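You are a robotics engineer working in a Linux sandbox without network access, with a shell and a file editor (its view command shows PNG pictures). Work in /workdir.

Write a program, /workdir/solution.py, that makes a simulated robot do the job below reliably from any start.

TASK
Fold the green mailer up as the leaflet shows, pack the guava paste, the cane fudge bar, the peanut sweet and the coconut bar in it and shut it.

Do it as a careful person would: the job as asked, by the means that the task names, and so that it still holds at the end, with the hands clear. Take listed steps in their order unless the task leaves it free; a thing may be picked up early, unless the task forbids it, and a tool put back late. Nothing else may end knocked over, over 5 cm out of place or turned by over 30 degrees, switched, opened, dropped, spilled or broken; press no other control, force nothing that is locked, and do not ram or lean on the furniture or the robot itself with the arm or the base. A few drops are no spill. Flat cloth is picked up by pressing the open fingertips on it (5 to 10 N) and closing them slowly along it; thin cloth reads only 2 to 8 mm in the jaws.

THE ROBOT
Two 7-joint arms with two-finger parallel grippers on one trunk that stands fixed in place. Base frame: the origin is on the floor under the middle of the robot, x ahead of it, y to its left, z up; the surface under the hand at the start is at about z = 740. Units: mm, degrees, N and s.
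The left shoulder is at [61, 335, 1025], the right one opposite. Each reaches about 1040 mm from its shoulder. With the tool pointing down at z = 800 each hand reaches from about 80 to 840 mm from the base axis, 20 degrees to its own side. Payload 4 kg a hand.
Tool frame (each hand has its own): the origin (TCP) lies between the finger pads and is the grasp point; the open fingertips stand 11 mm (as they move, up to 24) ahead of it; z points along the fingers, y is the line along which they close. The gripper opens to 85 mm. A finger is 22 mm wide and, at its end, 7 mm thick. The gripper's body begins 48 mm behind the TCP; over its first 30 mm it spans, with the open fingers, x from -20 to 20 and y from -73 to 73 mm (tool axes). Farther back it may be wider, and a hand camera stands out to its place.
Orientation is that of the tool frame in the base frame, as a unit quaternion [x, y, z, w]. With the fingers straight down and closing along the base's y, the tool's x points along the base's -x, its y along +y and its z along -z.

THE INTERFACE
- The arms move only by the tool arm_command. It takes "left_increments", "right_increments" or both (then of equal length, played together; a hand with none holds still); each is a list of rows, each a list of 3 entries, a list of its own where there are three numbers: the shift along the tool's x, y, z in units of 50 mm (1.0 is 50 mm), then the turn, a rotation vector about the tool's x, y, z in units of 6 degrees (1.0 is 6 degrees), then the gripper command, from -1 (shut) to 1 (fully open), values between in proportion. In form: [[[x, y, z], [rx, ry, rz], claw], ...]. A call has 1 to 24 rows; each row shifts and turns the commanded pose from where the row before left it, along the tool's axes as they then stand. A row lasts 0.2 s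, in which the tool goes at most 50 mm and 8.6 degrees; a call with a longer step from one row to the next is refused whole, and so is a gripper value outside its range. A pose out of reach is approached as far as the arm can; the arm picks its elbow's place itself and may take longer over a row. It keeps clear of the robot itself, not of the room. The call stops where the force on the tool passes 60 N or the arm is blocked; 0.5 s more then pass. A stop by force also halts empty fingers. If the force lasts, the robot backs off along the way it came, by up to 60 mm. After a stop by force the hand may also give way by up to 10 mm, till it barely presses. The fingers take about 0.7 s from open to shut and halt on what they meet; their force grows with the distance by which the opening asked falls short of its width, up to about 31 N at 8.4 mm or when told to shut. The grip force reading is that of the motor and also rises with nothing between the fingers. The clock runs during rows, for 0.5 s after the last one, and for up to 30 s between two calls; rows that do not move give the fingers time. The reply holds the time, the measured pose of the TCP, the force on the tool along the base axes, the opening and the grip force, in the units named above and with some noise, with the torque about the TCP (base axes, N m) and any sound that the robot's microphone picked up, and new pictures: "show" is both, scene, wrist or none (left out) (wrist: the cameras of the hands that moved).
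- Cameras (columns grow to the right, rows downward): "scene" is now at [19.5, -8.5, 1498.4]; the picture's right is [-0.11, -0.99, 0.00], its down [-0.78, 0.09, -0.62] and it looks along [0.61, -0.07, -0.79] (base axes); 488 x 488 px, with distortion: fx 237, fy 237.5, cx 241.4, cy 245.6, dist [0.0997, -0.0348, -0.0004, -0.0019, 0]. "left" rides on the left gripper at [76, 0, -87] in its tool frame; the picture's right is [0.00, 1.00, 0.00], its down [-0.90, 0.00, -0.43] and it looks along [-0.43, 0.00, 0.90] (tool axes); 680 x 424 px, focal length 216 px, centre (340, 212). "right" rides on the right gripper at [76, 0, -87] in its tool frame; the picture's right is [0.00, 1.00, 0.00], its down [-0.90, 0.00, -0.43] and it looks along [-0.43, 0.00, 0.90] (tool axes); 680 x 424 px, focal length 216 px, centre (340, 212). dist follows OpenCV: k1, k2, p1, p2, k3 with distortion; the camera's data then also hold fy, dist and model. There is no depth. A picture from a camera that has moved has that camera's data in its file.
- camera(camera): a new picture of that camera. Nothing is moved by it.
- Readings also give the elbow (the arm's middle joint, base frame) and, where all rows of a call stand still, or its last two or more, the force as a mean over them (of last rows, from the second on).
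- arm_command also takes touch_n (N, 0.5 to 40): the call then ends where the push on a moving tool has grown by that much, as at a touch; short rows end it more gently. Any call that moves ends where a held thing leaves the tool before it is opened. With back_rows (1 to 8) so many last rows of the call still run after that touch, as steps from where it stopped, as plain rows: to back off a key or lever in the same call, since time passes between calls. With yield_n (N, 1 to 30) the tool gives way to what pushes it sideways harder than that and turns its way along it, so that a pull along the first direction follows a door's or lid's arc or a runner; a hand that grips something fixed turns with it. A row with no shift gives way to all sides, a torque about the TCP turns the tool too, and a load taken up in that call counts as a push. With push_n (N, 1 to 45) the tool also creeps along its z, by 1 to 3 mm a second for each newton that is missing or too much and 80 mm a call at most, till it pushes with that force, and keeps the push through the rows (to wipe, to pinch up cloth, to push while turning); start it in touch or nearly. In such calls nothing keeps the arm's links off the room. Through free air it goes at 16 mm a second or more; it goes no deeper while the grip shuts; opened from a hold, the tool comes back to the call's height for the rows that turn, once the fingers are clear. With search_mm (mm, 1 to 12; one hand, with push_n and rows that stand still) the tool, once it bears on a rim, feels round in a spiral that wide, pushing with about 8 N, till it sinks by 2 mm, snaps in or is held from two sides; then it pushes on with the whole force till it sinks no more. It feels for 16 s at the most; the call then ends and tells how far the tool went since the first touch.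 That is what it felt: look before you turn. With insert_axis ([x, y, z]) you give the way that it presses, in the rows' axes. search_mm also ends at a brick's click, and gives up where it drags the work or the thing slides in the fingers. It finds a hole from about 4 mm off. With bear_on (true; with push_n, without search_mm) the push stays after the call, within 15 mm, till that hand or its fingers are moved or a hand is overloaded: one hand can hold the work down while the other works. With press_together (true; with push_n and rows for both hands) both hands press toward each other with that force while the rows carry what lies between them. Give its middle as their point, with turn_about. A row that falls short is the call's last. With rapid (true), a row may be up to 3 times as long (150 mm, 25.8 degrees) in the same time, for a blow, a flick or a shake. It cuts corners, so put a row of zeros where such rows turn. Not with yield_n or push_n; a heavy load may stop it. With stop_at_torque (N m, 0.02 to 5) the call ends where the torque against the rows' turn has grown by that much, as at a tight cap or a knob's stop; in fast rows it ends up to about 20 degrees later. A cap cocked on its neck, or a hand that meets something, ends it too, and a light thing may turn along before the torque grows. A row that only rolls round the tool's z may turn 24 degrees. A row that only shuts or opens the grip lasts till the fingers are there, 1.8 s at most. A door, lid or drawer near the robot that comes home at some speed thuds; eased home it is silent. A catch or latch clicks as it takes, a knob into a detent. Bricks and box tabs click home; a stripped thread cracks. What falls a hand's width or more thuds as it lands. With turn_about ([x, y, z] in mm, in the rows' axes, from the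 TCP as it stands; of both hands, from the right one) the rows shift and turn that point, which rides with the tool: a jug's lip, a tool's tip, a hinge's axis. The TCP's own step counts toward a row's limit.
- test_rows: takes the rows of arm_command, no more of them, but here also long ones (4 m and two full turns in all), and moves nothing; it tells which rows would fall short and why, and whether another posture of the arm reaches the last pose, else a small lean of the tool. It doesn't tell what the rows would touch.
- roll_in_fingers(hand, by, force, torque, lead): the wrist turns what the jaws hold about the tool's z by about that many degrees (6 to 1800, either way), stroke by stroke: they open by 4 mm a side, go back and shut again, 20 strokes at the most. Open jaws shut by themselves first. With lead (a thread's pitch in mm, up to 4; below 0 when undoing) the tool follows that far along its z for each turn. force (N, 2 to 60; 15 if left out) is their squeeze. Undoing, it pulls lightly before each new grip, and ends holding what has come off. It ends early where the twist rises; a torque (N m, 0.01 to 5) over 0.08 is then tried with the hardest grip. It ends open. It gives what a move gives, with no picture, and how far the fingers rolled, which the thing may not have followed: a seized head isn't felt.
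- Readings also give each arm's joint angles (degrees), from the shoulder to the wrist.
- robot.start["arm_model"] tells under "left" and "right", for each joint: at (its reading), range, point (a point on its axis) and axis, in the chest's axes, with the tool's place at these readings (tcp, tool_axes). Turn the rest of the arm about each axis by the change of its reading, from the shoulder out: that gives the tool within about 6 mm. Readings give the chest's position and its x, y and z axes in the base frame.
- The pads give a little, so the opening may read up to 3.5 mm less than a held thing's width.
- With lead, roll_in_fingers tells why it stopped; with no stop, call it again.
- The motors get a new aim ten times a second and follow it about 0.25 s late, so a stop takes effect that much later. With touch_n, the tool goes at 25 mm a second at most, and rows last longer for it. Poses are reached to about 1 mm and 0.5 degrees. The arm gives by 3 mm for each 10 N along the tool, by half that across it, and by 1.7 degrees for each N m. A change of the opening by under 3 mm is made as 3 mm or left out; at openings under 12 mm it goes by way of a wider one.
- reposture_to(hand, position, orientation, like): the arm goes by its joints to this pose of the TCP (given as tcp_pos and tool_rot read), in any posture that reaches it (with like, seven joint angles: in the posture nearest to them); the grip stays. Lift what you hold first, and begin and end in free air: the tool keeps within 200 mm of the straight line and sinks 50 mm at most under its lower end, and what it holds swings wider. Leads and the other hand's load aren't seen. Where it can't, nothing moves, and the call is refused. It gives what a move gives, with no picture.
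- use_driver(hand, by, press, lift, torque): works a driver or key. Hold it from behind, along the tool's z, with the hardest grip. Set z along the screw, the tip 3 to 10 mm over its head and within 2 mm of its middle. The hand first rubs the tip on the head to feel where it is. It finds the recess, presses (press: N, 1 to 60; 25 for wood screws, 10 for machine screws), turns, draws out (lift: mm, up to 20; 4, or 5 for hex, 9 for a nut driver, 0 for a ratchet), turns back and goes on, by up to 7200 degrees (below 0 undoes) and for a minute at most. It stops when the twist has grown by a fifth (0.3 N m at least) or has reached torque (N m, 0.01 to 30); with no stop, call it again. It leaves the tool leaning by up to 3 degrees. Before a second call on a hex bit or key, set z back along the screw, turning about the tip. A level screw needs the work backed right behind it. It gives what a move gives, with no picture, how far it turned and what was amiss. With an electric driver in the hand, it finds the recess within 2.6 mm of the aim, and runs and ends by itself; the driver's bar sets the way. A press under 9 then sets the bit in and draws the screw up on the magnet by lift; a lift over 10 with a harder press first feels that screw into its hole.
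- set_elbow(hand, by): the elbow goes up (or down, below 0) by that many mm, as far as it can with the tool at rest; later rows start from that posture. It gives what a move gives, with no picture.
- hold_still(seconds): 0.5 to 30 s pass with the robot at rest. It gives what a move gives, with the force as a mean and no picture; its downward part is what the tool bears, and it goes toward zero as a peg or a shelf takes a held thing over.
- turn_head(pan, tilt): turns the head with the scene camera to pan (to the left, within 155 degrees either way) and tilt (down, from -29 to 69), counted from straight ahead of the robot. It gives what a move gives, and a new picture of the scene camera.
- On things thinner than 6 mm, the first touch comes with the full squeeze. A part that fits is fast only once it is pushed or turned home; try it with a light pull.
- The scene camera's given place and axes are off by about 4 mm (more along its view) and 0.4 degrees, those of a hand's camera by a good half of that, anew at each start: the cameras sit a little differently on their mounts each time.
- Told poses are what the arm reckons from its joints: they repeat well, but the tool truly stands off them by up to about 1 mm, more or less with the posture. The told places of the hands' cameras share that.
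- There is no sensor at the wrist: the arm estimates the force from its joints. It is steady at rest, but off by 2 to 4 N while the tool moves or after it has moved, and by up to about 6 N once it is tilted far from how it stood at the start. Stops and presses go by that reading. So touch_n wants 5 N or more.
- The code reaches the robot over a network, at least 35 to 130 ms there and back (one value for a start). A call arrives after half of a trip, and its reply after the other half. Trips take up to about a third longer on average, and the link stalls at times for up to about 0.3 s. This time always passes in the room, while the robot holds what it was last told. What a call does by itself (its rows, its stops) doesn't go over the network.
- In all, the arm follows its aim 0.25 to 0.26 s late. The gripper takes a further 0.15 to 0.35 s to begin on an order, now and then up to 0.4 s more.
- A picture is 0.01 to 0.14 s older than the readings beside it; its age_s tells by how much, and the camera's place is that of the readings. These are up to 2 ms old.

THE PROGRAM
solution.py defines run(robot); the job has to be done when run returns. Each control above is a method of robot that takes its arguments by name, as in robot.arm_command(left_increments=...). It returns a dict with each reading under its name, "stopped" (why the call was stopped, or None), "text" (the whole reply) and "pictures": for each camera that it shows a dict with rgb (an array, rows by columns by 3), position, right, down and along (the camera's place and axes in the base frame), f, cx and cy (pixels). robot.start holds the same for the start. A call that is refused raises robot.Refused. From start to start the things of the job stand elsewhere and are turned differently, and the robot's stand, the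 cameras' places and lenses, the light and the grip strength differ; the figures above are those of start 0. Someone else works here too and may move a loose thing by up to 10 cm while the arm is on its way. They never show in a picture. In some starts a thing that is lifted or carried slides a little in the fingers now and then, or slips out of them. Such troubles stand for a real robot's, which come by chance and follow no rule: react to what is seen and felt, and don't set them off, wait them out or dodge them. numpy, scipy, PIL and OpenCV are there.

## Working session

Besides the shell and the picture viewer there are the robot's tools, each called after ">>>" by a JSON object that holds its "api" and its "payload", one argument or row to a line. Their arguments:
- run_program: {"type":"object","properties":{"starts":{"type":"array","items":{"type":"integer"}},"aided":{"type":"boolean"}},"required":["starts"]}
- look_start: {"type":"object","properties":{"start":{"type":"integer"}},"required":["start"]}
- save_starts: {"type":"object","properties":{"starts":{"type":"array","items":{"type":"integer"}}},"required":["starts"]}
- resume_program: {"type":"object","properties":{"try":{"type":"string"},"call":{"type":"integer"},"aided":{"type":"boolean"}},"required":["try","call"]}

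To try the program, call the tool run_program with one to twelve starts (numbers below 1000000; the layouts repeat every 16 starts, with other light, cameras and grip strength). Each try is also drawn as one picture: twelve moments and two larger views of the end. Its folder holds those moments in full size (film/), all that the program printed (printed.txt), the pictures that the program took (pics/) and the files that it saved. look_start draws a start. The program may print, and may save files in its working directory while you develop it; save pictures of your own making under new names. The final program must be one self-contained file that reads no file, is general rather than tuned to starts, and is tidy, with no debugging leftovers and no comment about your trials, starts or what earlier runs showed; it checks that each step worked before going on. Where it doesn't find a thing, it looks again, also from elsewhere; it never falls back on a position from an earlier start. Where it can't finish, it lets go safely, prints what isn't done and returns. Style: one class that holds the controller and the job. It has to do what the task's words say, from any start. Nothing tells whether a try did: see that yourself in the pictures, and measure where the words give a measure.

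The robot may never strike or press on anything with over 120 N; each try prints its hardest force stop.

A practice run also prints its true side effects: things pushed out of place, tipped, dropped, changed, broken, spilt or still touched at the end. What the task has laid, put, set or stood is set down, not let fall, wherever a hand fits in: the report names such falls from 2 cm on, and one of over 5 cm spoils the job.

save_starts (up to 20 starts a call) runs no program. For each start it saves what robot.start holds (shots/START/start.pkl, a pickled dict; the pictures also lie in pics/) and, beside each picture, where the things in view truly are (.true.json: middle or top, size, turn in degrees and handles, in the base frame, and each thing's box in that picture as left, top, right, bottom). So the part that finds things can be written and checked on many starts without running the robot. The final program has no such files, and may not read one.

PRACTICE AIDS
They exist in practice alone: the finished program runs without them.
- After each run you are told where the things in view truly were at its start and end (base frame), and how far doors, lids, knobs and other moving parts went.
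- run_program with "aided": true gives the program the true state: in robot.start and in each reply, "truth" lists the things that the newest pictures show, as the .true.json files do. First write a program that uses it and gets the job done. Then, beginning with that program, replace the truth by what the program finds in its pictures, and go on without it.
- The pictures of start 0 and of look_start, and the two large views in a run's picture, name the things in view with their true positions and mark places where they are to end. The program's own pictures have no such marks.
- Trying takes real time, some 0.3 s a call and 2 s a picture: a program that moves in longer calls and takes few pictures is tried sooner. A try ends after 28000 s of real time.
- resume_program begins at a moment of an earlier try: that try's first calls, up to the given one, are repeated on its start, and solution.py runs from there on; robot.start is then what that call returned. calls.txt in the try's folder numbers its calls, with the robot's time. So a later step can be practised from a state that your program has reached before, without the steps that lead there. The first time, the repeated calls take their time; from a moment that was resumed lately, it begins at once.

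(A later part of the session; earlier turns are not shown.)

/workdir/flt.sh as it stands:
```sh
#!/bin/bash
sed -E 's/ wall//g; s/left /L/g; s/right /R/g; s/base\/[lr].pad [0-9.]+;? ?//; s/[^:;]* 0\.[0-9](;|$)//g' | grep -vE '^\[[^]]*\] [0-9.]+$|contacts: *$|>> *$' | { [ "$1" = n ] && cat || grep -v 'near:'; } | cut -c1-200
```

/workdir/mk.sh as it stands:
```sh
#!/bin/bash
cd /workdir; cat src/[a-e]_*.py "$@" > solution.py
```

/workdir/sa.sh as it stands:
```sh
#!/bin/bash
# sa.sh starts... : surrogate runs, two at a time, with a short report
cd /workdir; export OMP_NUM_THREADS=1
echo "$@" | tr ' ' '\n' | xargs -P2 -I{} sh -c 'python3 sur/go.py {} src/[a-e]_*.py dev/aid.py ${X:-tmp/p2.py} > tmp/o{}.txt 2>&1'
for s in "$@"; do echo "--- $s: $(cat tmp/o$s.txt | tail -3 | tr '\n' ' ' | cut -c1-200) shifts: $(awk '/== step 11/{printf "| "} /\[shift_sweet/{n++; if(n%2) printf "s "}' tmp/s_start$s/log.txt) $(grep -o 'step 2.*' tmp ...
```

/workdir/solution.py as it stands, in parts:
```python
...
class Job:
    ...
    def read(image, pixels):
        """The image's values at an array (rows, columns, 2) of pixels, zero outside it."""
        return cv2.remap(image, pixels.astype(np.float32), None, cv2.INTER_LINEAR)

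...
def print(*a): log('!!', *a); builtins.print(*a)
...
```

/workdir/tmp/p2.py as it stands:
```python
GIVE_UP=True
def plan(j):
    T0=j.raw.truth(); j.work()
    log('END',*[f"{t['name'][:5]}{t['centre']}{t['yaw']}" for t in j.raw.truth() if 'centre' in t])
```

>>> {"api": "resume_program", "payload": {
  "try": "030_start36",
  "call": 304,
  "aided": true
}}

```text
start 36: the program ran to its end; ended at 795 s after 130 calls; force stops 0; side effects: none; picture: runs/032_start36/film.png
truly, at the start (base frame, mm): green mailer middle [541.0, -27.0, 741.0], turned -94.0 degrees; guava paste middle [527.0, 384.0, 750.0], turned -169.0 degrees; green mailer inside top [545.0, -27.0, 743.0], turned -94.0 degrees; cane fudge bar middle [697.0, 335.0, 750.0], turned 157.0 degrees; peanut sweet middle [769.0, -223.0, 749.0], turned -179.0 degrees; coconut bar middle [585.0, -348.0, 749.0], turned 168.0 degrees; green mailer right wall top middle [530.0, -182.0, 741.0], turned to 0.0 degrees (shut 90.0, open 0.0); green mailer right inner wall middle [528.0, -213.0, 741.0], turned to 0.0 degrees (shut 90.0, open 0.0); green mailer right outer wall middle [532.0, -149.0, 741.0], turned to -0.0 degrees (shut 90.0, open 0.0); green mailer right front ear middle [452.0, -135.0, 741.0], turned to -0.0 degrees (shut 90.0, open 0.0); green mailer right back ear middle [615.0, -146.0, 741.0], turned to 0.0 degrees (shut 90.0, open 0.0); green mailer front wall middle [458.0, -22.0, 741.0], turned to 0.0 degrees (shut 90.0, open 0.0); green mailer back wall middle [624.0, -33.0, 741.0], turned to -0.0 degrees (shut 90.0, open 0.0); green mailer right lid wing middle [698.0, -141.0, 741.0], turned to 0.0 degrees (shut 90.0, open 0.0); green mailer left front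 ear middle [467.0, 92.0, 741.0], turned to -0.0 degrees (shut 90.0, open 0.0); green mailer left wall top middle [551.0, 127.0, 741.0], turned to 0.0 degrees (shut 90.0, open 0.0)
truly, at the end (base frame, mm): green mailer middle [594.0, 0.0, 741.0], turned -89.0 degrees; guava paste middle [595.0, -31.0, 771.0], turned -178.0 degrees; peanut sweet middle [594.0, -28.0, 752.0], turned -179.0 degrees; green mailer left wall top middle [592.0, 90.0, 800.0], turned to 88.5 degrees (shut 90.0, open 0.0); green mailer right wall top middle [597.0, -90.0, 800.0], turned to 90.0 degrees (shut 90.0, open 0.0); green mailer left lid wing middle [588.0, 83.0, 799.0], turned to 88.3 degrees (shut 90.0, open 0.0); green mailer right lid wing middle [592.0, -83.0, 799.0], turned to 88.3 degrees (shut 90.0, open 0.0); green mailer left outer wall middle [592.0, 94.0, 771.0], turned to 89.5 degrees (shut 90.0, open 0.0); green mailer right outer wall middle [597.0, -93.0, 771.0], turned to 89.5 degrees (shut 90.0, open 0.0); green mailer tuck flap middle [525.0, -2.0, 831.0], turned to 38.7 degrees (shut 90.0, open 0.0); green mailer lid middle [598.0, 0.0, 819.0], turned to 67.0 degrees (shut 90.0, open 0.0); clothes brush middle [560.0, -620.0, 755.0], turned -82.0 degrees; green mailer front wall middle [541.0, -1.0, 770.0], turned to 90.9 degrees (shut 90.0, open 0.0)
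truly, parts that move: green mailer right wall top turns from 90 (shut) to 0 (open) degrees: 0 at the start, 0 to 90 on the way, 90 at the end; green mailer right inner wall turns from 90 (shut) to 0 (open) degrees: 0 at the start, 0 to 89.3 on the way, 89.3 at the end; green mailer right outer wall turns from 90 (shut) to 0 (open) degrees: -0 at the start, -0 to 89.5 on the way, 89.5 at the end; green mailer right front ear turns from 90 (shut) to 0 (open) degrees: -0 at the start, -0 to 89.5 on the way, 89.5 at the end; green mailer right back ear turns from 90 (shut) to 0 (open) degrees: 0 at the start, 0 to 89.5 on the way, 89.5 at the end; green mailer front wall turns from 90 (shut) to 0 (open) degrees: 0 at the start, 0 to 91 on the way, 90.9 at the end; green mailer back wall turns from 90 (shut) to 0 (open) degrees: -0 at the start, -0 to 91.3 on the way, 91.3 at the end; green mailer right lid wing turns from 90 (shut) to 0 (open) degrees: 0 at the start, 0 to 93.4 on the way, 88.3 at the end
Trouble in shutting the lid: the tuck flap is not between the fingers
Trouble in shutting the lid: the lid is not shut
Trouble in shutting the lid: the lid is not shut
Not done: shutting the lid
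```

```bash
cd /workdir; cat runs/032_start36/log.txt | grep -E "look|TRUE|!!|>>|F=" | cut -c1-170 | tail -52
```

```text
  look shut#0 592.5,-1.0,-90.3 err 0.5,-1.0,-0.3 Rwin=11/8 Lwin=4/0 gw 0.81,0.111
!! Trouble in shutting the lid: the tuck flap is not between the fingers
   TRUE green[594.0, 1.0, 741.0]-90.0 guava[594.0, -31.0, 771.0]-180.0 cane [595.0, 30.0, 771.0]0.0 peanu[593.0, -26.0, 752.0]-180.0 cocon[594.0, 30.0, 752.0]-180.0 Lwin=
  look shut#1 593.9,-0.3,-90.0 err 0.9,-1.3,0.0 lid=31/30 tuck=0/1 Rwin=87/84 Lwin=90/85 gw 0.74,0.089
   TRUE Lwin=88 Rwin=88 front=90 lid=54 tuck=50
   TRUE Rwin=88 front=90 lid=60 tuck=50
   TRUE Rwin=88 front=90 lid=67 tuck=50
   TRUE Rwin=88 front=90 lid=75 tuck=50
   TRUE Rwin=89 front=90 lid=82 tuck=50
[close_lid:1487] 670.1 L e=-0,1,2 F=-0,1,6
   TRUE Rwin=89 front=90 lid=86 tuck=44
   TRUE Rwin=88 front=90 lid=61 tuck=44
[press_lid:1309] 676.5 L e=-0,2,12 F=-4,-6,22
  look shut#2 592.4,0.3,-89.8 err 0.4,-0.7,0.2 lid=66/66 tuck=50/37 Rwin=90/88 Lwin=90/88 gw 0.93,0.003
!! Trouble in shutting the lid: the lid is not shut
   TRUE green[592.0, 1.0, 741.0]-90.0 Ltop=88 Rtop=90 Lwin=88 Rwin=88 Lout=90 Rout=90 lid=66 back=91 tuck=37 front=90 leafl[955.0, 2.0, 873.0]-87.0 cloth[560.0, -620.0, 7
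  look shut#3 592.5,0.3,-89.7 err 0.5,-0.7,0.3 lid=66/66 tuck=40/37 Rwin=89/88 Lwin=90/88 gw 0.93,0.003
[close_lid:1297] 749.5 R e=-1,-7,-1 F=1,-13,1
[close_lid:1298] 750.6 R e=0,-3,-0 F=2,-7,1 L e=-1,4,4 F=-1,5,4
[close_lid:1301] 754.9 L e=-1,1,2 F=-2,1,6
   TRUE Lwin=88 Rwin=88 front=91 lid=66 tuck=46
[press_lid:1309] 761.2 L e=0,-0,12 F=-6,-5,21
  look shut#4 595.0,-0.4,-88.6 err 1.0,-0.4,0.4 lid=68/67 tuck=30/39 Rwin=90/88 Lwin=90/88 gw 0.92,0.003
!! Trouble in shutting the lid: the lid is not shut
   TRUE green[594.0, 0.0, 741.0]-89.0 Rtop=90 Ltop=88 Rwin=88 Lwin=88 Rout=90 Lout=90 lid=67 back=91 tuck=39 front=91 leafl[955.0, 2.0, 873.0]-87.0 cloth[560.0, -620.0, 7
!! Not done: shutting the lid
```

```bash
cd /workdir; ./mk.sh; rm -rf tmp/src_033; cp -r src tmp/src_033; awk 'length>120{print FILENAME": "FNR": "$0}' solution.py; grep -nE "truth|pickle|open\(|log\(f|import |print\(|#" solution.py | cut -c1-150; wc solution.py; python3 -c "
import ast,sys
t=ast.parse(open('solution.py').read())
for f in ast.walk(t):
    if isinstance(f,ast.FunctionDef):
        st={n.id for n in ast.walk(f) if isinstance(n,ast.Name) and isinstance(n.ctx,ast.Store)}|{a.arg for a in f.args.args}
        ld={n.id for n in ast.walk(f) if isinstance(n,ast.Name) and isinstance(n.ctx,ast.Load)}
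        if st-ld-{'_'}: print(f.name,st-ld-{'_'})
"; sed -n 20,68p solution.py; ./sa.sh 8 12
```

```text
6:import cv2
7:import numpy as np
8:from scipy.linalg import block_diag
9:from scipy.optimize import minimize
10:from scipy.spatial.transform import Rotation
14:MOUNT_SPREAD = {'scene': (4, 0.4), 'left': (2.3, 0.25), 'right': (2.3, 0.25)}  # mm and degrees
17:DOWN = np.diag([-1.0, 1.0, -1.0])  # fingers down, closing along y, camera toward the robot
18:ELBOW_OUT = [-35, 38, -75, 88, 35, 84, 138]  # joint angles to start work from
21:WRIST = 310  # from the TCP back to the wrist
22:ARM = 705  # from the shoulder to the wrist, nearly stretched
23:SKIN = 1.25  # half the card's thickness
24:TIP = 24.2  # the shut fingertips stand this far ahead of the TCP
25:CREASE_TIME = 16  # seconds that a wall is held overbent, so that it springs back to upright
26:HALF_SHUT = 56  # the lid's angle while the tuck flap is folded
27:PIVOT = (0, 48)  # the middle of the flat blank
28:WORK_ZONE = [(-245, 245, 15, 122), (0, 290, 122, 232)]  # the table that the hands need while they fold
30:# The hand as balls (x, y, z, radius) in its tool frame, and the open box as blocks (middle, half size).
37:# The die-cut blank. Panel: (parent, point on its crease, axis of the crease, outline).
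60:# Sweet: length, width, height, whether its wrapper is dark with light print, and the ranges of its top's
61:# redness (log r/g) and yellowness (log gg/rb) against the table's. In glare a sweet can pass for one that
62:# comes later in this list.
120:    # ---------------------------------------------------------------- moving
203:    # ---------------------------------------------------------------- poses in box coordinates
237:    # ---------------------------------------------------------------- pictures
283:    # ---------------------------------------------------------------- finding the mailer
464:    # ---------------------------------------------------------------- finding the sweets and the table's edge
566:    # ---------------------------------------------------------------- surveying the table
620:    # ---------------------------------------------------------------- handling the sweets
805:    # ---------------------------------------------------------------- bringing the blank to the table's edge
890:    # ---------------------------------------------------------------- folding the walls
1208:    # ---------------------------------------------------------------- shutting the lid
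1252:        self.angles.update(zip(LID, (30, self.angles['tuck'], 84, 84)))  # as they spring back if let go
1335:    # ---------------------------------------------------------------- the whole job
1359:                print(f'Trouble in {what}: {trouble}')
1363:                print(f'Trouble in clearing the hands: {trouble}')
1370:                print('Not done: ' + '; '.join(what for what, _ in steps[index:]))
1372:        print('The mailer is folded, packed and shut.')
 1376  8871 72710 solution.py
SHOULDER = np.array([61, 335, 1025])
WRIST = 310  # from the TCP back to the wrist
ARM = 705  # from the shoulder to the wrist, nearly stretched
SKIN = 1.25  # half the card's thickness
TIP = 24.2  # the shut fingertips stand this far ahead of the TCP
CREASE_TIME = 16  # seconds that a wall is held overbent, so that it springs back to upright
HALF_SHUT = 56  # the lid's angle while the tuck flap is folded
PIVOT = (0, 48)  # the middle of the flat blank
WORK_ZONE = [(-245, 245, 15, 122), (0, 290, 122, 232)]  # the table that the hands need while they fold

# The hand as balls (x, y, z, radius) in its tool frame, and the open box as blocks (middle, half size).
HAND_SHAPE = [(0, 0, -100, 55), (0, 0, -170, 58), (0, 0, -245, 58), (0, 0, -320, 60),
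              (78, 0, -98, 34), (-42, 0, -100, 28),
              *[(x, side * y, z, radius) for side in (1, -1)
                for x, y, z, radius in ((58, 25, -158, 42), (0, 50, -66, 36), (0, 48, -28, 28))]]
OPEN_BOX = [((0, 0, 0), (97, 60, 60)), ((0, 55, 0), (131, 15, 160)), ((0, 55, 0), (80, 22, 218))]

# The die-cut blank. Panel: (parent, point on its crease, axis of the crease, outline).
PANELS = {
    'base': (None, None, None, [(-93, -54), (93, -54), (93, 54), (-93, 54)]),
    'front': ('base', (0, -54), (-1, 0), [(-89.5, -111.5), (89.5, -111.5), (89.5, -54), (-89.5, -54)]),
    'back': ('base', (0, 54), (1, 0), [(-89.5, 54), (89.5, 54), (89.5, 112), (-89.5, 112)]),
    'lid': ('back', (0, 112), (1, 0), [(-83, 112), (83, 112), (83, 217), (-83, 217)]),
    'tuck': ('lid', (0, 217), (1, 0), [(-77.5, 217), (77.5, 217), (77.5, 249), (71.5, 261.5), (58, 268),
                                       (-58, 268), (-71.5, 261.5), (-77.5, 249)]),
}
EAR = [(89.5, 57), (136, 57), (139, 61), (139, 93), (114.5, 107.5), (89.5, 109)]
SIDE = {
    'front ear': ('front', 89.5, [(u, -v) for u, v in EAR]),
    'back ear': ('back', 89.5, EAR),
    'outer': ('base', 93, [(93, -55), (151, -55), (151, 55), (93, 55)]),
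    'top': ('outer', 151, [(151, -51), (158, -51), (158, 51), (151, 51)]),
    'inner': ('top', 158, [(158, -51), (213.5, -48), (213.5, 48), (158, 51)]),
    'wing': ('lid', 83, [(83, 113), (98, 119), (110, 129), (122.5, 144), (130.5, 159), (130.5, 192), (83, 209.5)]),
}
PANELS.update({(name, k): ((parent, k) if parent in SIDE else parent, (crease * k, 0), (0, -k),
                           [(u * k, v) for u, v in outline])
               for k in HANDS for name, (parent, crease, outline) in SIDE.items()})
LID = ('lid', 'tuck', ('wing', 1), ('wing', -1))

# Sweet: length, width, height, whether its wrapper is dark with light print, and the ranges of its top's
# redness (log r/g) and yellowness (log gg/rb) against the table's. In glare a sweet can pass for one that
# comes later in this list.
SWEETS = {
    'guava paste': (66, 40, 20, True, (0.0, 3.0), (-3.0, -0.3)),
    'cane fudge bar': (64, 38, 20, True, (-0.17, 0.17), (-0.22, 0.35)),
    'peanut sweet': (58, 38, 18, False, (-0.35, 0.12), (0.07, 3.0)),
    'coconut bar': (68, 34, 18, False, (-0.45, -0.13), (-0.15, 0.1)),
}
--- 8: The mailer is folded, packed and shut. real 128  shifts: s s s s |  t=116.6
--- 12: The mailer is folded, packed and shut. real 134  shifts: s s |  t=110.3
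```

>>> {"api": "run_program", "payload": {
  "starts": [108,109,110,111,112,113,114,115,116,117,118,119]
}}

```text
start 108: the program ran to its end; ended at 766 s after 478 calls; force stops 0; side effects: none; picture: runs/033_start108/film.png
truly, at the start (base frame, mm): green mailer middle [676.0, -17.0, 741.0], turned 64.0 degrees; guava paste middle [493.0, 349.0, 750.0], turned -164.0 degrees; green mailer inside top [672.0, -15.0, 743.0], turned 64.0 degrees; cane fudge bar middle [612.0, 362.0, 750.0], turned -180.0 degrees; peanut sweet middle [726.0, -359.0, 749.0], turned -144.0 degrees; coconut bar middle [580.0, -304.0, 749.0], turned 105.0 degrees; green mailer right lid wing middle [572.0, 148.0, 741.0], turned to 0.0 degrees (shut 90.0, open 0.0); green mailer tuck flap middle [458.0, 88.0, 741.0], turned to -0.0 degrees (shut 90.0, open 0.0); green mailer lid middle [528.0, 54.0, 741.0], turned to -0.0 degrees (shut 90.0, open 0.0); green mailer right back ear middle [652.0, 121.0, 741.0], turned to 0.0 degrees (shut 90.0, open 0.0); green mailer back wall middle [601.0, 19.0, 741.0], turned to -0.0 degrees (shut 90.0, open 0.0); green mailer left lid wing middle [482.0, -38.0, 741.0], turned to 0.0 degrees (shut 90.0, open 0.0); green mailer left back ear middle [553.0, -84.0, 741.0], turned to 0.0 degrees (shut 90.0, open 0.0); green mailer right outer wall middle [729.0, 93.0, 741.0], turned to -0.0 degrees (shut 90.0, open 0.0); green mailer left inner wall middle [594.0, -185.0, 741.0], turned to 0.0 degrees (shut 90.0, open 0.0); green mailer right wall top middle [743.0, 122.0, 741.0], turned to 0.0 degrees (shut 90.0, open 0.0)
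truly, at the end (base frame, mm): green mailer left wall top middle [589.0, 91.0, 800.0], turned to 86.8 degrees (shut 90.0, open 0.0); green mailer right wall top middle [595.0, -90.0, 799.0], turned to 92.1 degrees (shut 90.0, open 0.0); green mailer left outer wall middle [589.0, 94.0, 771.0], turned to 89.5 degrees (shut 90.0, open 0.0); green mailer left lid wing middle [590.0, 83.0, 776.0], turned to 88.9 degrees (shut 90.0, open 0.0); green mailer right outer wall middle [595.0, -93.0, 771.0], turned to 89.5 degrees (shut 90.0, open 0.0); green mailer left inner wall middle [589.0, 87.0, 771.0], turned to 92.5 degrees (shut 90.0, open 0.0); green mailer right lid wing middle [595.0, -82.0, 776.0], turned to 88.9 degrees (shut 90.0, open 0.0); green mailer right inner wall middle [595.0, -86.0, 771.0], turned to 87.2 degrees (shut 90.0, open 0.0); green mailer lid middle [592.0, 0.0, 797.0], turned to 91.4 degrees (shut 90.0, open 0.0); green mailer back wall middle [645.0, 2.0, 771.0], turned to 91.2 degrees (shut 90.0, open 0.0); green mailer tuck flap middle [541.0, -1.0, 769.0], turned to 88.2 degrees (shut 90.0, open 0.0); green mailer front wall middle [538.0, -1.0, 770.0], turned to 89.2 degrees (shut 90.0, open 0.0); leaflet middle [959.0, 84.0, 873.0], turned -91.0 degrees
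truly, parts that move: green mailer right lid wing turns from 90 (shut) to 0 (open) degrees: 0 at the start, 0 to 93.4 on the way, 88.9 at the end; green mailer tuck flap turns from 90 (shut) to 0 (open) degrees: -0 at the start, -0 to 113.2 on the way, 88.2 at the end; green mailer lid turns from 90 (shut) to 0 (open) degrees: -0 at the start, -9.9 to 91.4 on the way, 91.4 at the end; green mailer right back ear turns from 90 (shut) to 0 (open) degrees: 0 at the start, -27 to 168 on the way, 89.5 at the end; green mailer back wall turns from 90 (shut) to 0 (open) degrees: -0 at the start, -0.4 to 146 on the way, 91.2 at the end; green mailer left lid wing turns from 90 (shut) to 0 (open) degrees: 0 at the start, -0.2 to 91.9 on the way, 88.9 at the end; green mailer left back ear turns from 90 (shut) to 0 (open) degrees: 0 at the start, -27 to 169.3 on the way, 89.5 at the end; green mailer right outer wall turns from 90 (shut) to 0 (open) degrees: -0 at the start, -0 to 90.4 on the way, 89.5 at the end
The mailer is folded, packed and shut.

start 109: the program ran to its end; ended at 744 s after 443 calls; force stops 0; side effects: none; picture: runs/033_start109/film.png
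truly, at the start (base frame, mm): green mailer middle [543.0, -45.0, 741.0], turned -76.0 degrees; guava paste middle [697.0, 325.0, 750.0], turned 16.0 degrees; green mailer inside top [546.0, -44.0, 743.0], turned -76.0 degrees; cane fudge bar middle [565.0, 278.0, 750.0], turned 42.0 degrees; peanut sweet middle [735.0, -254.0, 749.0], turned 109.0 degrees; coconut bar middle [631.0, -357.0, 749.0], turned 172.0 degrees; green mailer right front ear middle [491.0, -175.0, 741.0], turned to -0.0 degrees (shut 90.0, open 0.0); green mailer right outer wall middle [572.0, -164.0, 741.0], turned to -0.0 degrees (shut 90.0, open 0.0); green mailer right wall top middle [580.0, -195.0, 741.0], turned to 0.0 degrees (shut 90.0, open 0.0); green mailer right inner wall middle [587.0, -226.0, 741.0], turned to 0.0 degrees (shut 90.0, open 0.0); green mailer front wall middle [462.0, -65.0, 741.0], turned to 0.0 degrees (shut 90.0, open 0.0); green mailer left inner wall middle [498.0, 136.0, 741.0], turned to 0.0 degrees (shut 90.0, open 0.0); green mailer right back ear middle [649.0, -135.0, 741.0], turned to 0.0 degrees (shut 90.0, open 0.0); green mailer left wall top middle [505.0, 106.0, 741.0], turned to 0.0 degrees (shut 90.0, open 0.0); green mailer left front ear middle [436.0, 46.0, 741.0], turned to -0.0 degrees (shut 90.0, open 0.0); green mailer left outer wall middle [513.0, 74.0, 741.0], turned to -0.0 degrees (shut 90.0, open 0.0)
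truly, at the end (base frame, mm): green mailer right wall top middle [598.0, -92.0, 799.0], turned to 93.3 degrees (shut 90.0, open 0.0); green mailer left wall top middle [592.0, 88.0, 799.0], turned to 92.3 degrees (shut 90.0, open 0.0); green mailer right outer wall middle [598.0, -96.0, 771.0], turned to 89.5 degrees (shut 90.0, open 0.0); green mailer right lid wing middle [598.0, -85.0, 776.0], turned to 88.9 degrees (shut 90.0, open 0.0); green mailer left outer wall middle [592.0, 91.0, 771.0], turned to 89.5 degrees (shut 90.0, open 0.0); green mailer left lid wing middle [593.0, 80.0, 776.0], turned to 88.9 degrees (shut 90.0, open 0.0); green mailer right inner wall middle [598.0, -89.0, 771.0], turned to 86.0 degrees (shut 90.0, open 0.0); green mailer left inner wall middle [592.0, 84.0, 771.0], turned to 87.0 degrees (shut 90.0, open 0.0); green mailer lid middle [595.0, -2.0, 797.0], turned to 91.5 degrees (shut 90.0, open 0.0); green mailer back wall middle [648.0, 0.0, 771.0], turned to 91.1 degrees (shut 90.0, open 0.0); green mailer tuck flap middle [544.0, -4.0, 769.0], turned to 88.1 degrees (shut 90.0, open 0.0); green mailer front wall middle [541.0, -4.0, 770.0], turned to 89.3 degrees (shut 90.0, open 0.0); leaflet middle [952.0, -51.0, 873.0], turned -86.0 degrees
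truly, parts that move: green mailer right front ear turns from 90 (shut) to 0 (open) degrees: -0 at the start, -26.8 to 171.9 on the way, 89.5 at the end; green mailer right outer wall turns from 90 (shut) to 0 (open) degrees: -0 at the start, -0 to 90.4 on the way, 89.5 at the end; green mailer right wall top turns from 90 (shut) to 0 (open) degrees: 0 at the start, 0 to 99.1 on the way, 93.3 at the end; green mailer right inner wall turns from 90 (shut) to 0 (open) degrees: 0 at the start, 0 to 103.6 on the way, 86 at the end; green mailer front wall turns from 90 (shut) to 0 (open) degrees: 0 at the start, -2.8 to 145.9 on the way, 89.3 at the end; green mailer left inner wall turns from 90 (shut) to 0 (open) degrees: 0 at the start, 0 to 108.1 on the way, 87 at the end; green mailer right back ear turns from 90 (shut) to 0 (open) degrees: 0 at the start, -27.9 to 168.6 on the way, 89.5 at the end; green mailer left wall top turns from 90 (shut) to 0 (open) degrees: 0 at the start, 0 to 98 on the way, 92.3 at the end
The mailer is folded, packed and shut.

start 110: the program ran to its end; ended at 672 s after 373 calls; force stops 0; side effects: none; picture: runs/033_start110/film.png
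truly, at the start (base frame, mm): green mailer middle [588.0, -120.0, 741.0], turned -85.0 degrees; guava paste middle [763.0, 356.0, 750.0], turned 135.0 degrees; green mailer inside top [592.0, -120.0, 743.0], turned -85.0 degrees; cane fudge bar middle [690.0, 219.0, 750.0], turned 77.0 degrees; peanut sweet middle [570.0, -425.0, 749.0], turned -34.0 degrees; coconut bar middle [772.0, -330.0, 749.0], turned -166.0 degrees; green mailer right front ear middle [516.0, -240.0, 741.0], turned to -0.0 degrees (shut 90.0, open 0.0); green mailer right outer wall middle [598.0, -242.0, 741.0], turned to -0.0 degrees (shut 90.0, open 0.0); green mailer right wall top middle [600.0, -274.0, 741.0], turned to 0.0 degrees (shut 90.0, open 0.0); green mailer front wall middle [505.0, -127.0, 741.0], turned to 0.0 degrees (shut 90.0, open 0.0); green mailer right inner wall middle [603.0, -306.0, 741.0], turned to 0.0 degrees (shut 90.0, open 0.0); green mailer right back ear middle [678.0, -227.0, 741.0], turned to 0.0 degrees (shut 90.0, open 0.0); green mailer back wall middle [670.0, -113.0, 741.0], turned to -0.0 degrees (shut 90.0, open 0.0); green mailer left front ear middle [497.0, -14.0, 741.0], turned to -0.0 degrees (shut 90.0, open 0.0); green mailer left outer wall middle [577.0, 2.0, 741.0], turned to -0.0 degrees (shut 90.0, open 0.0); green mailer right lid wing middle [761.0, -209.0, 741.0], turned to 0.0 degrees (shut 90.0, open 0.0)
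truly, at the end (base frame, mm): green mailer right wall top middle [597.0, -92.0, 800.0], turned to 87.6 degrees (shut 90.0, open 0.0); green mailer left wall top middle [589.0, 88.0, 800.0], turned to 87.3 degrees (shut 90.0, open 0.0); green mailer right outer wall middle [597.0, -96.0, 771.0], turned to 89.5 degrees (shut 90.0, open 0.0); green mailer right lid wing middle [598.0, -85.0, 776.0], turned to 88.9 degrees (shut 90.0, open 0.0); green mailer left outer wall middle [588.0, 91.0, 771.0], turned to 89.5 degrees (shut 90.0, open 0.0); green mailer left lid wing middle [590.0, 80.0, 776.0], turned to 88.9 degrees (shut 90.0, open 0.0); green mailer right inner wall middle [597.0, -89.0, 771.0], turned to 91.7 degrees (shut 90.0, open 0.0); green mailer left inner wall middle [589.0, 84.0, 771.0], turned to 92.0 degrees (shut 90.0, open 0.0); green mailer lid middle [593.0, -2.0, 797.0], turned to 91.5 degrees (shut 90.0, open 0.0); green mailer back wall middle [646.0, 0.0, 771.0], turned to 91.0 degrees (shut 90.0, open 0.0); green mailer tuck flap middle [542.0, -5.0, 769.0], turned to 88.0 degrees (shut 90.0, open 0.0); green mailer front wall middle [539.0, -5.0, 770.0], turned to 89.3 degrees (shut 90.0, open 0.0); leaflet middle [998.0, 57.0, 873.0], turned -94.0 degrees
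truly, parts that move: green mailer right front ear turns from 90 (shut) to 0 (open) degrees: -0 at the start, -23.2 to 171.1 on the way, 89.5 at the end; green mailer right outer wall turns from 90 (shut) to 0 (open) degrees: -0 at the start, -0 to 90.4 on the way, 89.5 at the end; green mailer right wall top turns from 90 (shut) to 0 (open) degrees: 0 at the start, 0 to 98.6 on the way, 87.6 at the end; green mailer front wall turns from 90 (shut) to 0 (open) degrees: 0 at the start, -2.7 to 144.6 on the way, 89.3 at the end; green mailer right inner wall turns from 90 (shut) to 0 (open) degrees: 0 at the start, 0 to 109 on the way, 91.7 at the end; green mailer right back ear turns from 90 (shut) to 0 (open) degrees: 0 at the start, -26.4 to 168.8 on the way, 89.5 at the end; green mailer back wall turns from 90 (shut) to 0 (open) degrees: -0 at the start, -0.4 to 145.8 on the way, 91 at the end; green mailer left front ear turns from 90 (shut) to 0 (open) degrees: -0 at the start, -23.2 to 170.7 on the way, 89.5 at the end
The mailer is folded, packed and shut.

start 111: the program ran to its end; ended at 755 s after 434 calls; force stops 0; side effects: none; picture: runs/033_start111/film.png
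truly, at the start (base frame, mm): green mailer middle [541.0, 6.0, 741.0], turned -79.0 degrees; guava paste middle [537.0, 399.0, 750.0], turned -30.0 degrees; green mailer inside top [545.0, 7.0, 743.0], turned -79.0 degrees; cane fudge bar middle [763.0, 331.0, 750.0], turned 125.0 degrees; peanut sweet middle [688.0, -266.0, 749.0], turned -7.0 degrees; coconut bar middle [482.0, -349.0, 749.0], turned 2.0 degrees; green mailer left inner wall middle [505.0, 189.0, 741.0], turned to 0.0 degrees (shut 90.0, open 0.0); green mailer left wall top middle [511.0, 158.0, 741.0], turned to 0.0 degrees (shut 90.0, open 0.0); green mailer left outer wall middle [518.0, 126.0, 741.0], turned to -0.0 degrees (shut 90.0, open 0.0); green mailer right front ear middle [483.0, -121.0, 741.0], turned to -0.0 degrees (shut 90.0, open 0.0); green mailer left front ear middle [439.0, 102.0, 741.0], turned to -0.0 degrees (shut 90.0, open 0.0); green mailer left back ear middle [599.0, 133.0, 741.0], turned to 0.0 degrees (shut 90.0, open 0.0); green mailer right outer wall middle [564.0, -114.0, 741.0], turned to -0.0 degrees (shut 90.0, open 0.0); green mailer front wall middle [460.0, -10.0, 741.0], turned to 0.0 degrees (shut 90.0, open 0.0); green mailer right wall top middle [571.0, -146.0, 741.0], turned to 0.0 degrees (shut 90.0, open 0.0); green mailer right inner wall middle [577.0, -177.0, 741.0], turned to 0.0 degrees (shut 90.0, open 0.0)
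truly, at the end (base frame, mm): green mailer right wall top middle [598.0, -91.0, 800.0], turned to 88.5 degrees (shut 90.0, open 0.0); green mailer left wall top middle [594.0, 89.0, 799.0], turned to 91.9 degrees (shut 90.0, open 0.0); green mailer right outer wall middle [598.0, -95.0, 771.0], turned to 89.5 degrees (shut 90.0, open 0.0); green mailer left outer wall middle [593.0, 92.0, 771.0], turned to 89.5 degrees (shut 90.0, open 0.0); green mailer left lid wing middle [595.0, 81.0, 776.0], turned to 88.9 degrees (shut 90.0, open 0.0); green mailer right lid wing middle [599.0, -84.0, 776.0], turned to 88.9 degrees (shut 90.0, open 0.0); green mailer right inner wall middle [598.0, -88.0, 771.0], turned to 90.8 degrees (shut 90.0, open 0.0); green mailer left inner wall middle [594.0, 85.0, 771.0], turned to 87.4 degrees (shut 90.0, open 0.0); green mailer lid middle [596.0, -1.0, 797.0], turned to 91.5 degrees (shut 90.0, open 0.0); green mailer back wall middle [649.0, 0.0, 771.0], turned to 91.0 degrees (shut 90.0, open 0.0); green mailer tuck flap middle [545.0, -2.0, 769.0], turned to 88.0 degrees (shut 90.0, open 0.0); green mailer front wall middle [541.0, -3.0, 770.0], turned to 89.3 degrees (shut 90.0, open 0.0); leaflet middle [942.0, 39.0, 873.0], turned -90.0 degrees
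truly, parts that move: green mailer left inner wall turns from 90 (shut) to 0 (open) degrees: 0 at the start, 0 to 108.7 on the way, 87.4 at the end; green mailer left wall top turns from 90 (shut) to 0 (open) degrees: 0 at the start, 0 to 93.5 on the way, 91.9 at the end; green mailer left outer wall turns from 90 (shut) to 0 (open) degrees: -0 at the start, -0 to 90.5 on the way, 89.5 at the end; green mailer right front ear turns from 90 (shut) to 0 (open) degrees: -0 at the start, -25.8 to 169.4 on the way, 89.5 at the end; green mailer left front ear turns from 90 (shut) to 0 (open) degrees: -0 at the start, -25.8 to 167.7 on the way, 89.5 at the end; green mailer left back ear turns from 90 (shut) to 0 (open) degrees: 0 at the start, -25.9 to 170.4 on the way, 89.5 at the end; green mailer right outer wall turns from 90 (shut) to 0 (open) degrees: -0 at the start, -0 to 90.5 on the way, 89.5 at the end; green mailer front wall turns from 90 (shut) to 0 (open) degrees: 0 at the start, -3.1 to 145.6 on the way, 89.3 at the end
The mailer is folded, packed and shut.

start 112: the program ran to its end; ended at 741 s after 481 calls; force stops 0; side effects: none; picture: runs/033_start112/film.png
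truly, at the start (base frame, mm): green mailer middle [631.0, -127.0, 741.0], turned 7.0 degrees; guava paste middle [753.0, 183.0, 750.0], turned -165.0 degrees; green mailer inside top [630.0, -123.0, 743.0], turned 7.0 degrees; cane fudge bar middle [512.0, 288.0, 750.0], turned -14.0 degrees; peanut sweet middle [563.0, -464.0, 749.0], turned 140.0 degrees; coconut bar middle [684.0, -409.0, 749.0], turned 142.0 degrees; green mailer tuck flap middle [599.0, 113.0, 741.0], turned to -0.0 degrees (shut 90.0, open 0.0); green mailer left lid wing middle [507.0, 23.0, 741.0], turned to 0.0 degrees (shut 90.0, open 0.0); green mailer lid middle [610.0, 36.0, 741.0], turned to -0.0 degrees (shut 90.0, open 0.0); green mailer left front ear middle [529.0, -223.0, 741.0], turned to -0.0 degrees (shut 90.0, open 0.0); green mailer left back ear middle [508.0, -61.0, 741.0], turned to 0.0 degrees (shut 90.0, open 0.0); green mailer back wall middle [620.0, -45.0, 741.0], turned to -0.0 degrees (shut 90.0, open 0.0); green mailer front wall middle [642.0, -209.0, 741.0], turned to 0.0 degrees (shut 90.0, open 0.0); green mailer right lid wing middle [712.0, 50.0, 741.0], turned to 0.0 degrees (shut 90.0, open 0.0); green mailer left outer wall middle [510.0, -143.0, 741.0], turned to -0.0 degrees (shut 90.0, open 0.0); green mailer left wall top middle [477.0, -147.0, 741.0], turned to 0.0 degrees (shut 90.0, open 0.0)
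truly, at the end (base frame, mm): green mailer right wall top middle [598.0, -89.0, 800.0], turned to 86.9 degrees (shut 90.0, open 0.0); green mailer left wall top middle [592.0, 91.0, 800.0], turned to 86.3 degrees (shut 90.0, open 0.0); green mailer right outer wall middle [598.0, -93.0, 771.0], turned to 89.5 degrees (shut 90.0, open 0.0); green mailer right lid wing middle [599.0, -81.0, 776.0], turned to 88.9 degrees (shut 90.0, open 0.0); green mailer left outer wall middle [592.0, 94.0, 771.0], turned to 89.5 degrees (shut 90.0, open 0.0); green mailer left lid wing middle [593.0, 83.0, 776.0], turned to 88.9 degrees (shut 90.0, open 0.0); green mailer right inner wall middle [598.0, -85.0, 771.0], turned to 92.4 degrees (shut 90.0, open 0.0); green mailer left inner wall middle [592.0, 87.0, 771.0], turned to 93.0 degrees (shut 90.0, open 0.0); green mailer lid middle [596.0, 1.0, 797.0], turned to 91.5 degrees (shut 90.0, open 0.0); green mailer back wall middle [648.0, 3.0, 771.0], turned to 91.0 degrees (shut 90.0, open 0.0); green mailer tuck flap middle [544.0, -1.0, 769.0], turned to 88.0 degrees (shut 90.0, open 0.0); green mailer front wall middle [541.0, -1.0, 770.0], turned to 89.3 degrees (shut 90.0, open 0.0); leaflet middle [959.0, -110.0, 873.0], turned -90.0 degrees
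truly, parts that move: green mailer tuck flap turns from 90 (shut) to 0 (open) degrees: -0 at the start, -0.1 to 111.9 on the way, 88 at the end; green mailer left lid wing turns from 90 (shut) to 0 (open) degrees: 0 at the start, -0.5 to 92.4 on the way, 88.9 at the end; green mailer lid turns from 90 (shut) to 0 (open) degrees: -0 at the start, -10.6 to 91.5 on the way, 91.5 at the end; green mailer left front ear turns from 90 (shut) to 0 (open) degrees: -0 at the start, -27.9 to 170.7 on the way, 89.5 at the end; green mailer left back ear turns from 90 (shut) to 0 (open) degrees: 0 at the start, -27.5 to 169.3 on the way, 89.5 at the end; green mailer back wall turns from 90 (shut) to 0 (open) degrees: -0 at the start, -0.3 to 146.1 on the way, 91 at the end; green mailer front wall turns from 90 (shut) to 0 (open) degrees: 0 at the start, -2.9 to 146.4 on the way, 89.3 at the end; green mailer right lid wing turns from 90 (shut) to 0 (open) degrees: 0 at the start, 0 to 92.5 on the way, 88.9 at the end
The mailer is folded, packed and shut.

start 113: the program ran to its end; ended at 819 s after 440 calls; force stops 0; side effects: none; picture: runs/033_start113/film.png
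truly, at the start (base frame, mm): green mailer middle [523.0, 14.0, 741.0], turned -86.0 degrees; guava paste middle [560.0, 278.0, 750.0], turned 100.0 degrees; green mailer inside top [527.0, 14.0, 743.0], turned -86.0 degrees; cane fudge bar middle [724.0, 351.0, 750.0], turned 107.0 degrees; peanut sweet middle [515.0, -383.0, 749.0], turned 11.0 degrees; coconut bar middle [612.0, -312.0, 749.0], turned -70.0 degrees; green mailer left inner wall middle [509.0, 200.0, 741.0], turned to 0.0 degrees (shut 90.0, open 0.0); green mailer left wall top middle [511.0, 168.0, 741.0], turned to 0.0 degrees (shut 90.0, open 0.0); green mailer left outer wall middle [514.0, 136.0, 741.0], turned to -0.0 degrees (shut 90.0, open 0.0); green mailer right inner wall middle [537.0, -172.0, 741.0], turned to 0.0 degrees (shut 90.0, open 0.0); green mailer left front ear middle [433.0, 121.0, 741.0], turned to -0.0 degrees (shut 90.0, open 0.0); green mailer right wall top middle [535.0, -141.0, 741.0], turned to 0.0 degrees (shut 90.0, open 0.0); green mailer left back ear middle [596.0, 133.0, 741.0], turned to 0.0 degrees (shut 90.0, open 0.0); green mailer right front ear middle [450.0, -106.0, 741.0], turned to -0.0 degrees (shut 90.0, open 0.0); green mailer right outer wall middle [532.0, -108.0, 741.0], turned to -0.0 degrees (shut 90.0, open 0.0); green mailer left lid wing middle [680.0, 129.0, 741.0], turned to 0.0 degrees (shut 90.0, open 0.0)
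truly, at the end (base frame, mm): green mailer right wall top middle [597.0, -92.0, 800.0], turned to 85.8 degrees (shut 90.0, open 0.0); green mailer left wall top middle [591.0, 88.0, 800.0], turned to 89.3 degrees (shut 90.0, open 0.0); green mailer right outer wall middle [597.0, -96.0, 771.0], turned to 89.5 degrees (shut 90.0, open 0.0); green mailer right lid wing middle [598.0, -85.0, 776.0], turned to 88.9 degrees (shut 90.0, open 0.0); green mailer left outer wall middle [591.0, 91.0, 771.0], turned to 89.5 degrees (shut 90.0, open 0.0); green mailer left lid wing middle [592.0, 80.0, 776.0], turned to 88.9 degrees (shut 90.0, open 0.0); green mailer right inner wall middle [597.0, -89.0, 772.0], turned to 93.5 degrees (shut 90.0, open 0.0); green mailer left inner wall middle [591.0, 84.0, 771.0], turned to 90.0 degrees (shut 90.0, open 0.0); green mailer lid middle [595.0, -2.0, 797.0], turned to 91.5 degrees (shut 90.0, open 0.0); green mailer back wall middle [648.0, 0.0, 771.0], turned to 91.0 degrees (shut 90.0, open 0.0); green mailer tuck flap middle [543.0, -4.0, 769.0], turned to 88.0 degrees (shut 90.0, open 0.0); green mailer front wall middle [540.0, -4.0, 770.0], turned to 89.3 degrees (shut 90.0, open 0.0); leaflet middle [947.0, -15.0, 873.0], turned -96.0 degrees
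truly, parts that move: green mailer left inner wall turns from 90 (shut) to 0 (open) degrees: 0 at the start, 0 to 108.8 on the way, 90 at the end; green mailer left wall top turns from 90 (shut) to 0 (open) degrees: 0 at the start, 0 to 97.2 on the way, 89.3 at the end; green mailer left outer wall turns from 90 (shut) to 0 (open) degrees: -0 at the start, -0 to 90.5 on the way, 89.5 at the end; green mailer right inner wall turns from 90 (shut) to 0 (open) degrees: 0 at the start, 0 to 104.7 on the way, 93.5 at the end; green mailer left front ear turns from 90 (shut) to 0 (open) degrees: -0 at the start, -27.1 to 172 on the way, 89.5 at the end; green mailer right wall top turns from 90 (shut) to 0 (open) degrees: 0 at the start, 0 to 98.8 on the way, 85.8 at the end; green mailer left back ear turns from 90 (shut) to 0 (open) degrees: 0 at the start, -27.6 to 170.1 on the way, 89.5 at the end; green mailer right front ear turns from 90 (shut) to 0 (open) degrees: -0 at the start, -27.1 to 170.8 on the way, 89.5 at the end
The mailer is folded, packed and shut.

start 114: the program ran to its end; ended at 700 s after 417 calls; force stops 0; side effects: none; picture: runs/033_start114/film.png
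truly, at the start (base frame, mm): green mailer middle [568.0, 10.0, 741.0], turned -103.0 degrees; guava paste middle [513.0, 286.0, 750.0], turned 119.0 degrees; green mailer inside top [572.0, 9.0, 743.0], turned -103.0 degrees; cane fudge bar middle [716.0, 413.0, 750.0], turned -156.0 degrees; peanut sweet middle [746.0, -202.0, 749.0], turned -146.0 degrees; coconut bar middle [655.0, -416.0, 749.0], turned -84.0 degrees; green mailer left front ear middle [515.0, 139.0, 741.0], turned to -0.0 degrees (shut 90.0, open 0.0); green mailer left inner wall middle [611.0, 192.0, 741.0], turned to 0.0 degrees (shut 90.0, open 0.0); green mailer left wall top middle [603.0, 161.0, 741.0], turned to 0.0 degrees (shut 90.0, open 0.0); green mailer left outer wall middle [596.0, 130.0, 741.0], turned to -0.0 degrees (shut 90.0, open 0.0); green mailer front wall middle [488.0, 29.0, 741.0], turned to 0.0 degrees (shut 90.0, open 0.0); green mailer left back ear middle [674.0, 102.0, 741.0], turned to 0.0 degrees (shut 90.0, open 0.0); green mailer right front ear middle [463.0, -82.0, 741.0], turned to -0.0 degrees (shut 90.0, open 0.0); green mailer right inner wall middle [526.0, -172.0, 741.0], turned to 0.0 degrees (shut 90.0, open 0.0); green mailer right wall top middle [533.0, -141.0, 741.0], turned to 0.0 degrees (shut 90.0, open 0.0); green mailer right outer wall middle [541.0, -109.0, 741.0], turned to -0.0 degrees (shut 90.0, open 0.0)
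truly, at the end (base frame, mm): green mailer left wall top middle [587.0, 89.0, 800.0], turned to 86.7 degrees (shut 90.0, open 0.0); green mailer right wall top middle [595.0, -91.0, 800.0], turned to 87.2 degrees (shut 90.0, open 0.0); green mailer left outer wall middle [587.0, 92.0, 771.0], turned to 89.5 degrees (shut 90.0, open 0.0); green mailer left lid wing middle [588.0, 81.0, 776.0], turned to 88.9 degrees (shut 90.0, open 0.0); green mailer right outer wall middle [596.0, -95.0, 771.0], turned to 89.5 degrees (shut 90.0, open 0.0); green mailer right lid wing middle [596.0, -84.0, 776.0], turned to 88.9 degrees (shut 90.0, open 0.0); green mailer left inner wall middle [587.0, 85.0, 771.0], turned to 92.5 degrees (shut 90.0, open 0.0); green mailer right inner wall middle [595.0, -88.0, 771.0], turned to 92.1 degrees (shut 90.0, open 0.0); green mailer lid middle [592.0, -1.0, 797.0], turned to 91.5 degrees (shut 90.0, open 0.0); green mailer back wall middle [645.0, 1.0, 771.0], turned to 91.0 degrees (shut 90.0, open 0.0); green mailer tuck flap middle [540.0, -4.0, 769.0], turned to 88.0 degrees (shut 90.0, open 0.0); green mailer front wall middle [537.0, -4.0, 770.0], turned to 89.3 degrees (shut 90.0, open 0.0); leaflet middle [957.0, 20.0, 873.0], turned -93.0 degrees
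truly, parts that move: green mailer left front ear turns from 90 (shut) to 0 (open) degrees: -0 at the start, -26.5 to 172 on the way, 89.5 at the end; green mailer left inner wall turns from 90 (shut) to 0 (open) degrees: 0 at the start, 0 to 109 on the way, 92.5 at the end; green mailer left wall top turns from 90 (shut) to 0 (open) degrees: 0 at the start, 0 to 96.5 on the way, 86.7 at the end; green mailer left outer wall turns from 90 (shut) to 0 (open) degrees: -0 at the start, -0 to 90.5 on the way, 89.5 at the end; green mailer front wall turns from 90 (shut) to 0 (open) degrees: 0 at the start, -2.8 to 145.8 on the way, 89.3 at the end; green mailer left back ear turns from 90 (shut) to 0 (open) degrees: 0 at the start, -27.9 to 169.9 on the way, 89.5 at the end; green mailer right front ear turns from 90 (shut) to 0 (open) degrees: -0 at the start, -26.5 to 171.2 on the way, 89.5 at the end; green mailer right inner wall turns from 90 (shut) to 0 (open) degrees: 0 at the start, 0 to 101.6 on the way, 92.1 at the end
Trouble in rolling the right side in: the side wall does not close
The mailer is folded, packed and shut.

start 115: the program ran to its end; ended at 724 s after 412 calls; force stops 0; side effects: none; picture: runs/033_start115/film.png
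truly, at the start (base frame, mm): green mailer middle [543.0, -52.0, 741.0], turned -80.0 degrees; guava paste middle [770.0, 221.0, 750.0], turned -34.0 degrees; green mailer inside top [547.0, -51.0, 743.0], turned -80.0 degrees; cane fudge bar middle [482.0, 336.0, 750.0], turned -71.0 degrees; peanut sweet middle [728.0, -284.0, 749.0], turned -154.0 degrees; coconut bar middle [591.0, -328.0, 749.0], turned -46.0 degrees; green mailer right front ear middle [483.0, -178.0, 741.0], turned to -0.0 degrees (shut 90.0, open 0.0); green mailer right inner wall middle [576.0, -236.0, 741.0], turned to 0.0 degrees (shut 90.0, open 0.0); green mailer right wall top middle [570.0, -204.0, 741.0], turned to 0.0 degrees (shut 90.0, open 0.0); green mailer right outer wall middle [565.0, -173.0, 741.0], turned to -0.0 degrees (shut 90.0, open 0.0); green mailer left inner wall middle [510.0, 132.0, 741.0], turned to 0.0 degrees (shut 90.0, open 0.0); green mailer left wall top middle [516.0, 101.0, 741.0], turned to 0.0 degrees (shut 90.0, open 0.0); green mailer left front ear middle [442.0, 46.0, 741.0], turned to -0.0 degrees (shut 90.0, open 0.0); green mailer left outer wall middle [521.0, 69.0, 741.0], turned to -0.0 degrees (shut 90.0, open 0.0); green mailer front wall middle [461.0, -67.0, 741.0], turned to 0.0 degrees (shut 90.0, open 0.0); green mailer left back ear middle [603.0, 74.0, 741.0], turned to 0.0 degrees (shut 90.0, open 0.0)
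truly, at the end (base frame, mm): green mailer right wall top middle [596.0, -91.0, 800.0], turned to 90.0 degrees (shut 90.0, open 0.0); green mailer left wall top middle [591.0, 90.0, 800.0], turned to 85.6 degrees (shut 90.0, open 0.0); green mailer right outer wall middle [597.0, -94.0, 771.0], turned to 89.5 degrees (shut 90.0, open 0.0); green mailer left outer wall middle [591.0, 93.0, 771.0], turned to 89.5 degrees (shut 90.0, open 0.0); green mailer right lid wing middle [597.0, -83.0, 776.0], turned to 88.9 degrees (shut 90.0, open 0.0); green mailer left lid wing middle [592.0, 82.0, 776.0], turned to 88.9 degrees (shut 90.0, open 0.0); green mailer right inner wall middle [596.0, -87.0, 771.0], turned to 89.3 degrees (shut 90.0, open 0.0); green mailer left inner wall middle [591.0, 86.0, 772.0], turned to 93.7 degrees (shut 90.0, open 0.0); green mailer lid middle [594.0, -1.0, 797.0], turned to 91.4 degrees (shut 90.0, open 0.0); green mailer back wall middle [647.0, 1.0, 771.0], turned to 91.1 degrees (shut 90.0, open 0.0); green mailer tuck flap middle [543.0, -2.0, 769.0], turned to 88.1 degrees (shut 90.0, open 0.0); green mailer front wall middle [539.0, -2.0, 770.0], turned to 89.3 degrees (shut 90.0, open 0.0); leaflet middle [965.0, 36.0, 873.0], turned -91.0 degrees
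truly, parts that move: green mailer right front ear turns from 90 (shut) to 0 (open) degrees: -0 at the start, -27.2 to 170.7 on the way, 89.5 at the end; green mailer right inner wall turns from 90 (shut) to 0 (open) degrees: 0 at the start, 0 to 106.4 on the way, 89.3 at the end; green mailer right wall top turns from 90 (shut) to 0 (open) degrees: 0 at the start, 0 to 99 on the way, 90 at the end; green mailer right outer wall turns from 90 (shut) to 0 (open) degrees: -0 at the start, -0 to 90.4 on the way, 89.5 at the end; green mailer left inner wall turns from 90 (shut) to 0 (open) degrees: 0 at the start, 0 to 108.8 on the way, 93.7 at the end; green mailer left wall top turns from 90 (shut) to 0 (open) degrees: 0 at the start, 0 to 94.8 on the way, 85.6 at the end; green mailer left front ear turns from 90 (shut) to 0 (open) degrees: -0 at the start, -27.2 to 171.8 on the way, 89.5 at the end; green mailer left outer wall turns from 90 (shut) to 0 (open) degrees: -0 at the start, -0 to 90.6 on the way, 89.5 at the end
Trouble in moving the box back from the edge: it found no way there; nothing moved
The mailer is folded, packed and shut.

start 116: the program ran to its end; ended at 660 s after 374 calls; force stops 0; side effects: none; picture: runs/033_start116/film.png
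truly, at the start (base frame, mm): green mailer middle [541.0, -27.0, 741.0], turned -94.0 degrees; guava paste middle [527.0, 384.0, 750.0], turned -169.0 degrees; green mailer inside top [545.0, -27.0, 743.0], turned -94.0 degrees; cane fudge bar middle [697.0, 335.0, 750.0], turned 157.0 degrees; peanut sweet middle [769.0, -223.0, 749.0], turned -179.0 degrees; coconut bar middle [585.0, -348.0, 749.0], turned 168.0 degrees; green mailer right front ear middle [452.0, -135.0, 741.0], turned to -0.0 degrees (shut 90.0, open 0.0); green mailer right wall top middle [530.0, -182.0, 741.0], turned to 0.0 degrees (shut 90.0, open 0.0); green mailer right inner wall middle [528.0, -213.0, 741.0], turned to 0.0 degrees (shut 90.0, open 0.0); green mailer right outer wall middle [532.0, -149.0, 741.0], turned to -0.0 degrees (shut 90.0, open 0.0); green mailer left front ear middle [467.0, 92.0, 741.0], turned to -0.0 degrees (shut 90.0, open 0.0); green mailer left inner wall middle [553.0, 159.0, 741.0], turned to 0.0 degrees (shut 90.0, open 0.0); green mailer left wall top middle [551.0, 127.0, 741.0], turned to 0.0 degrees (shut 90.0, open 0.0); green mailer front wall middle [458.0, -22.0, 741.0], turned to 0.0 degrees (shut 90.0, open 0.0); green mailer left outer wall middle [549.0, 95.0, 741.0], turned to -0.0 degrees (shut 90.0, open 0.0); green mailer right back ear middle [615.0, -146.0, 741.0], turned to 0.0 degrees (shut 90.0, open 0.0)
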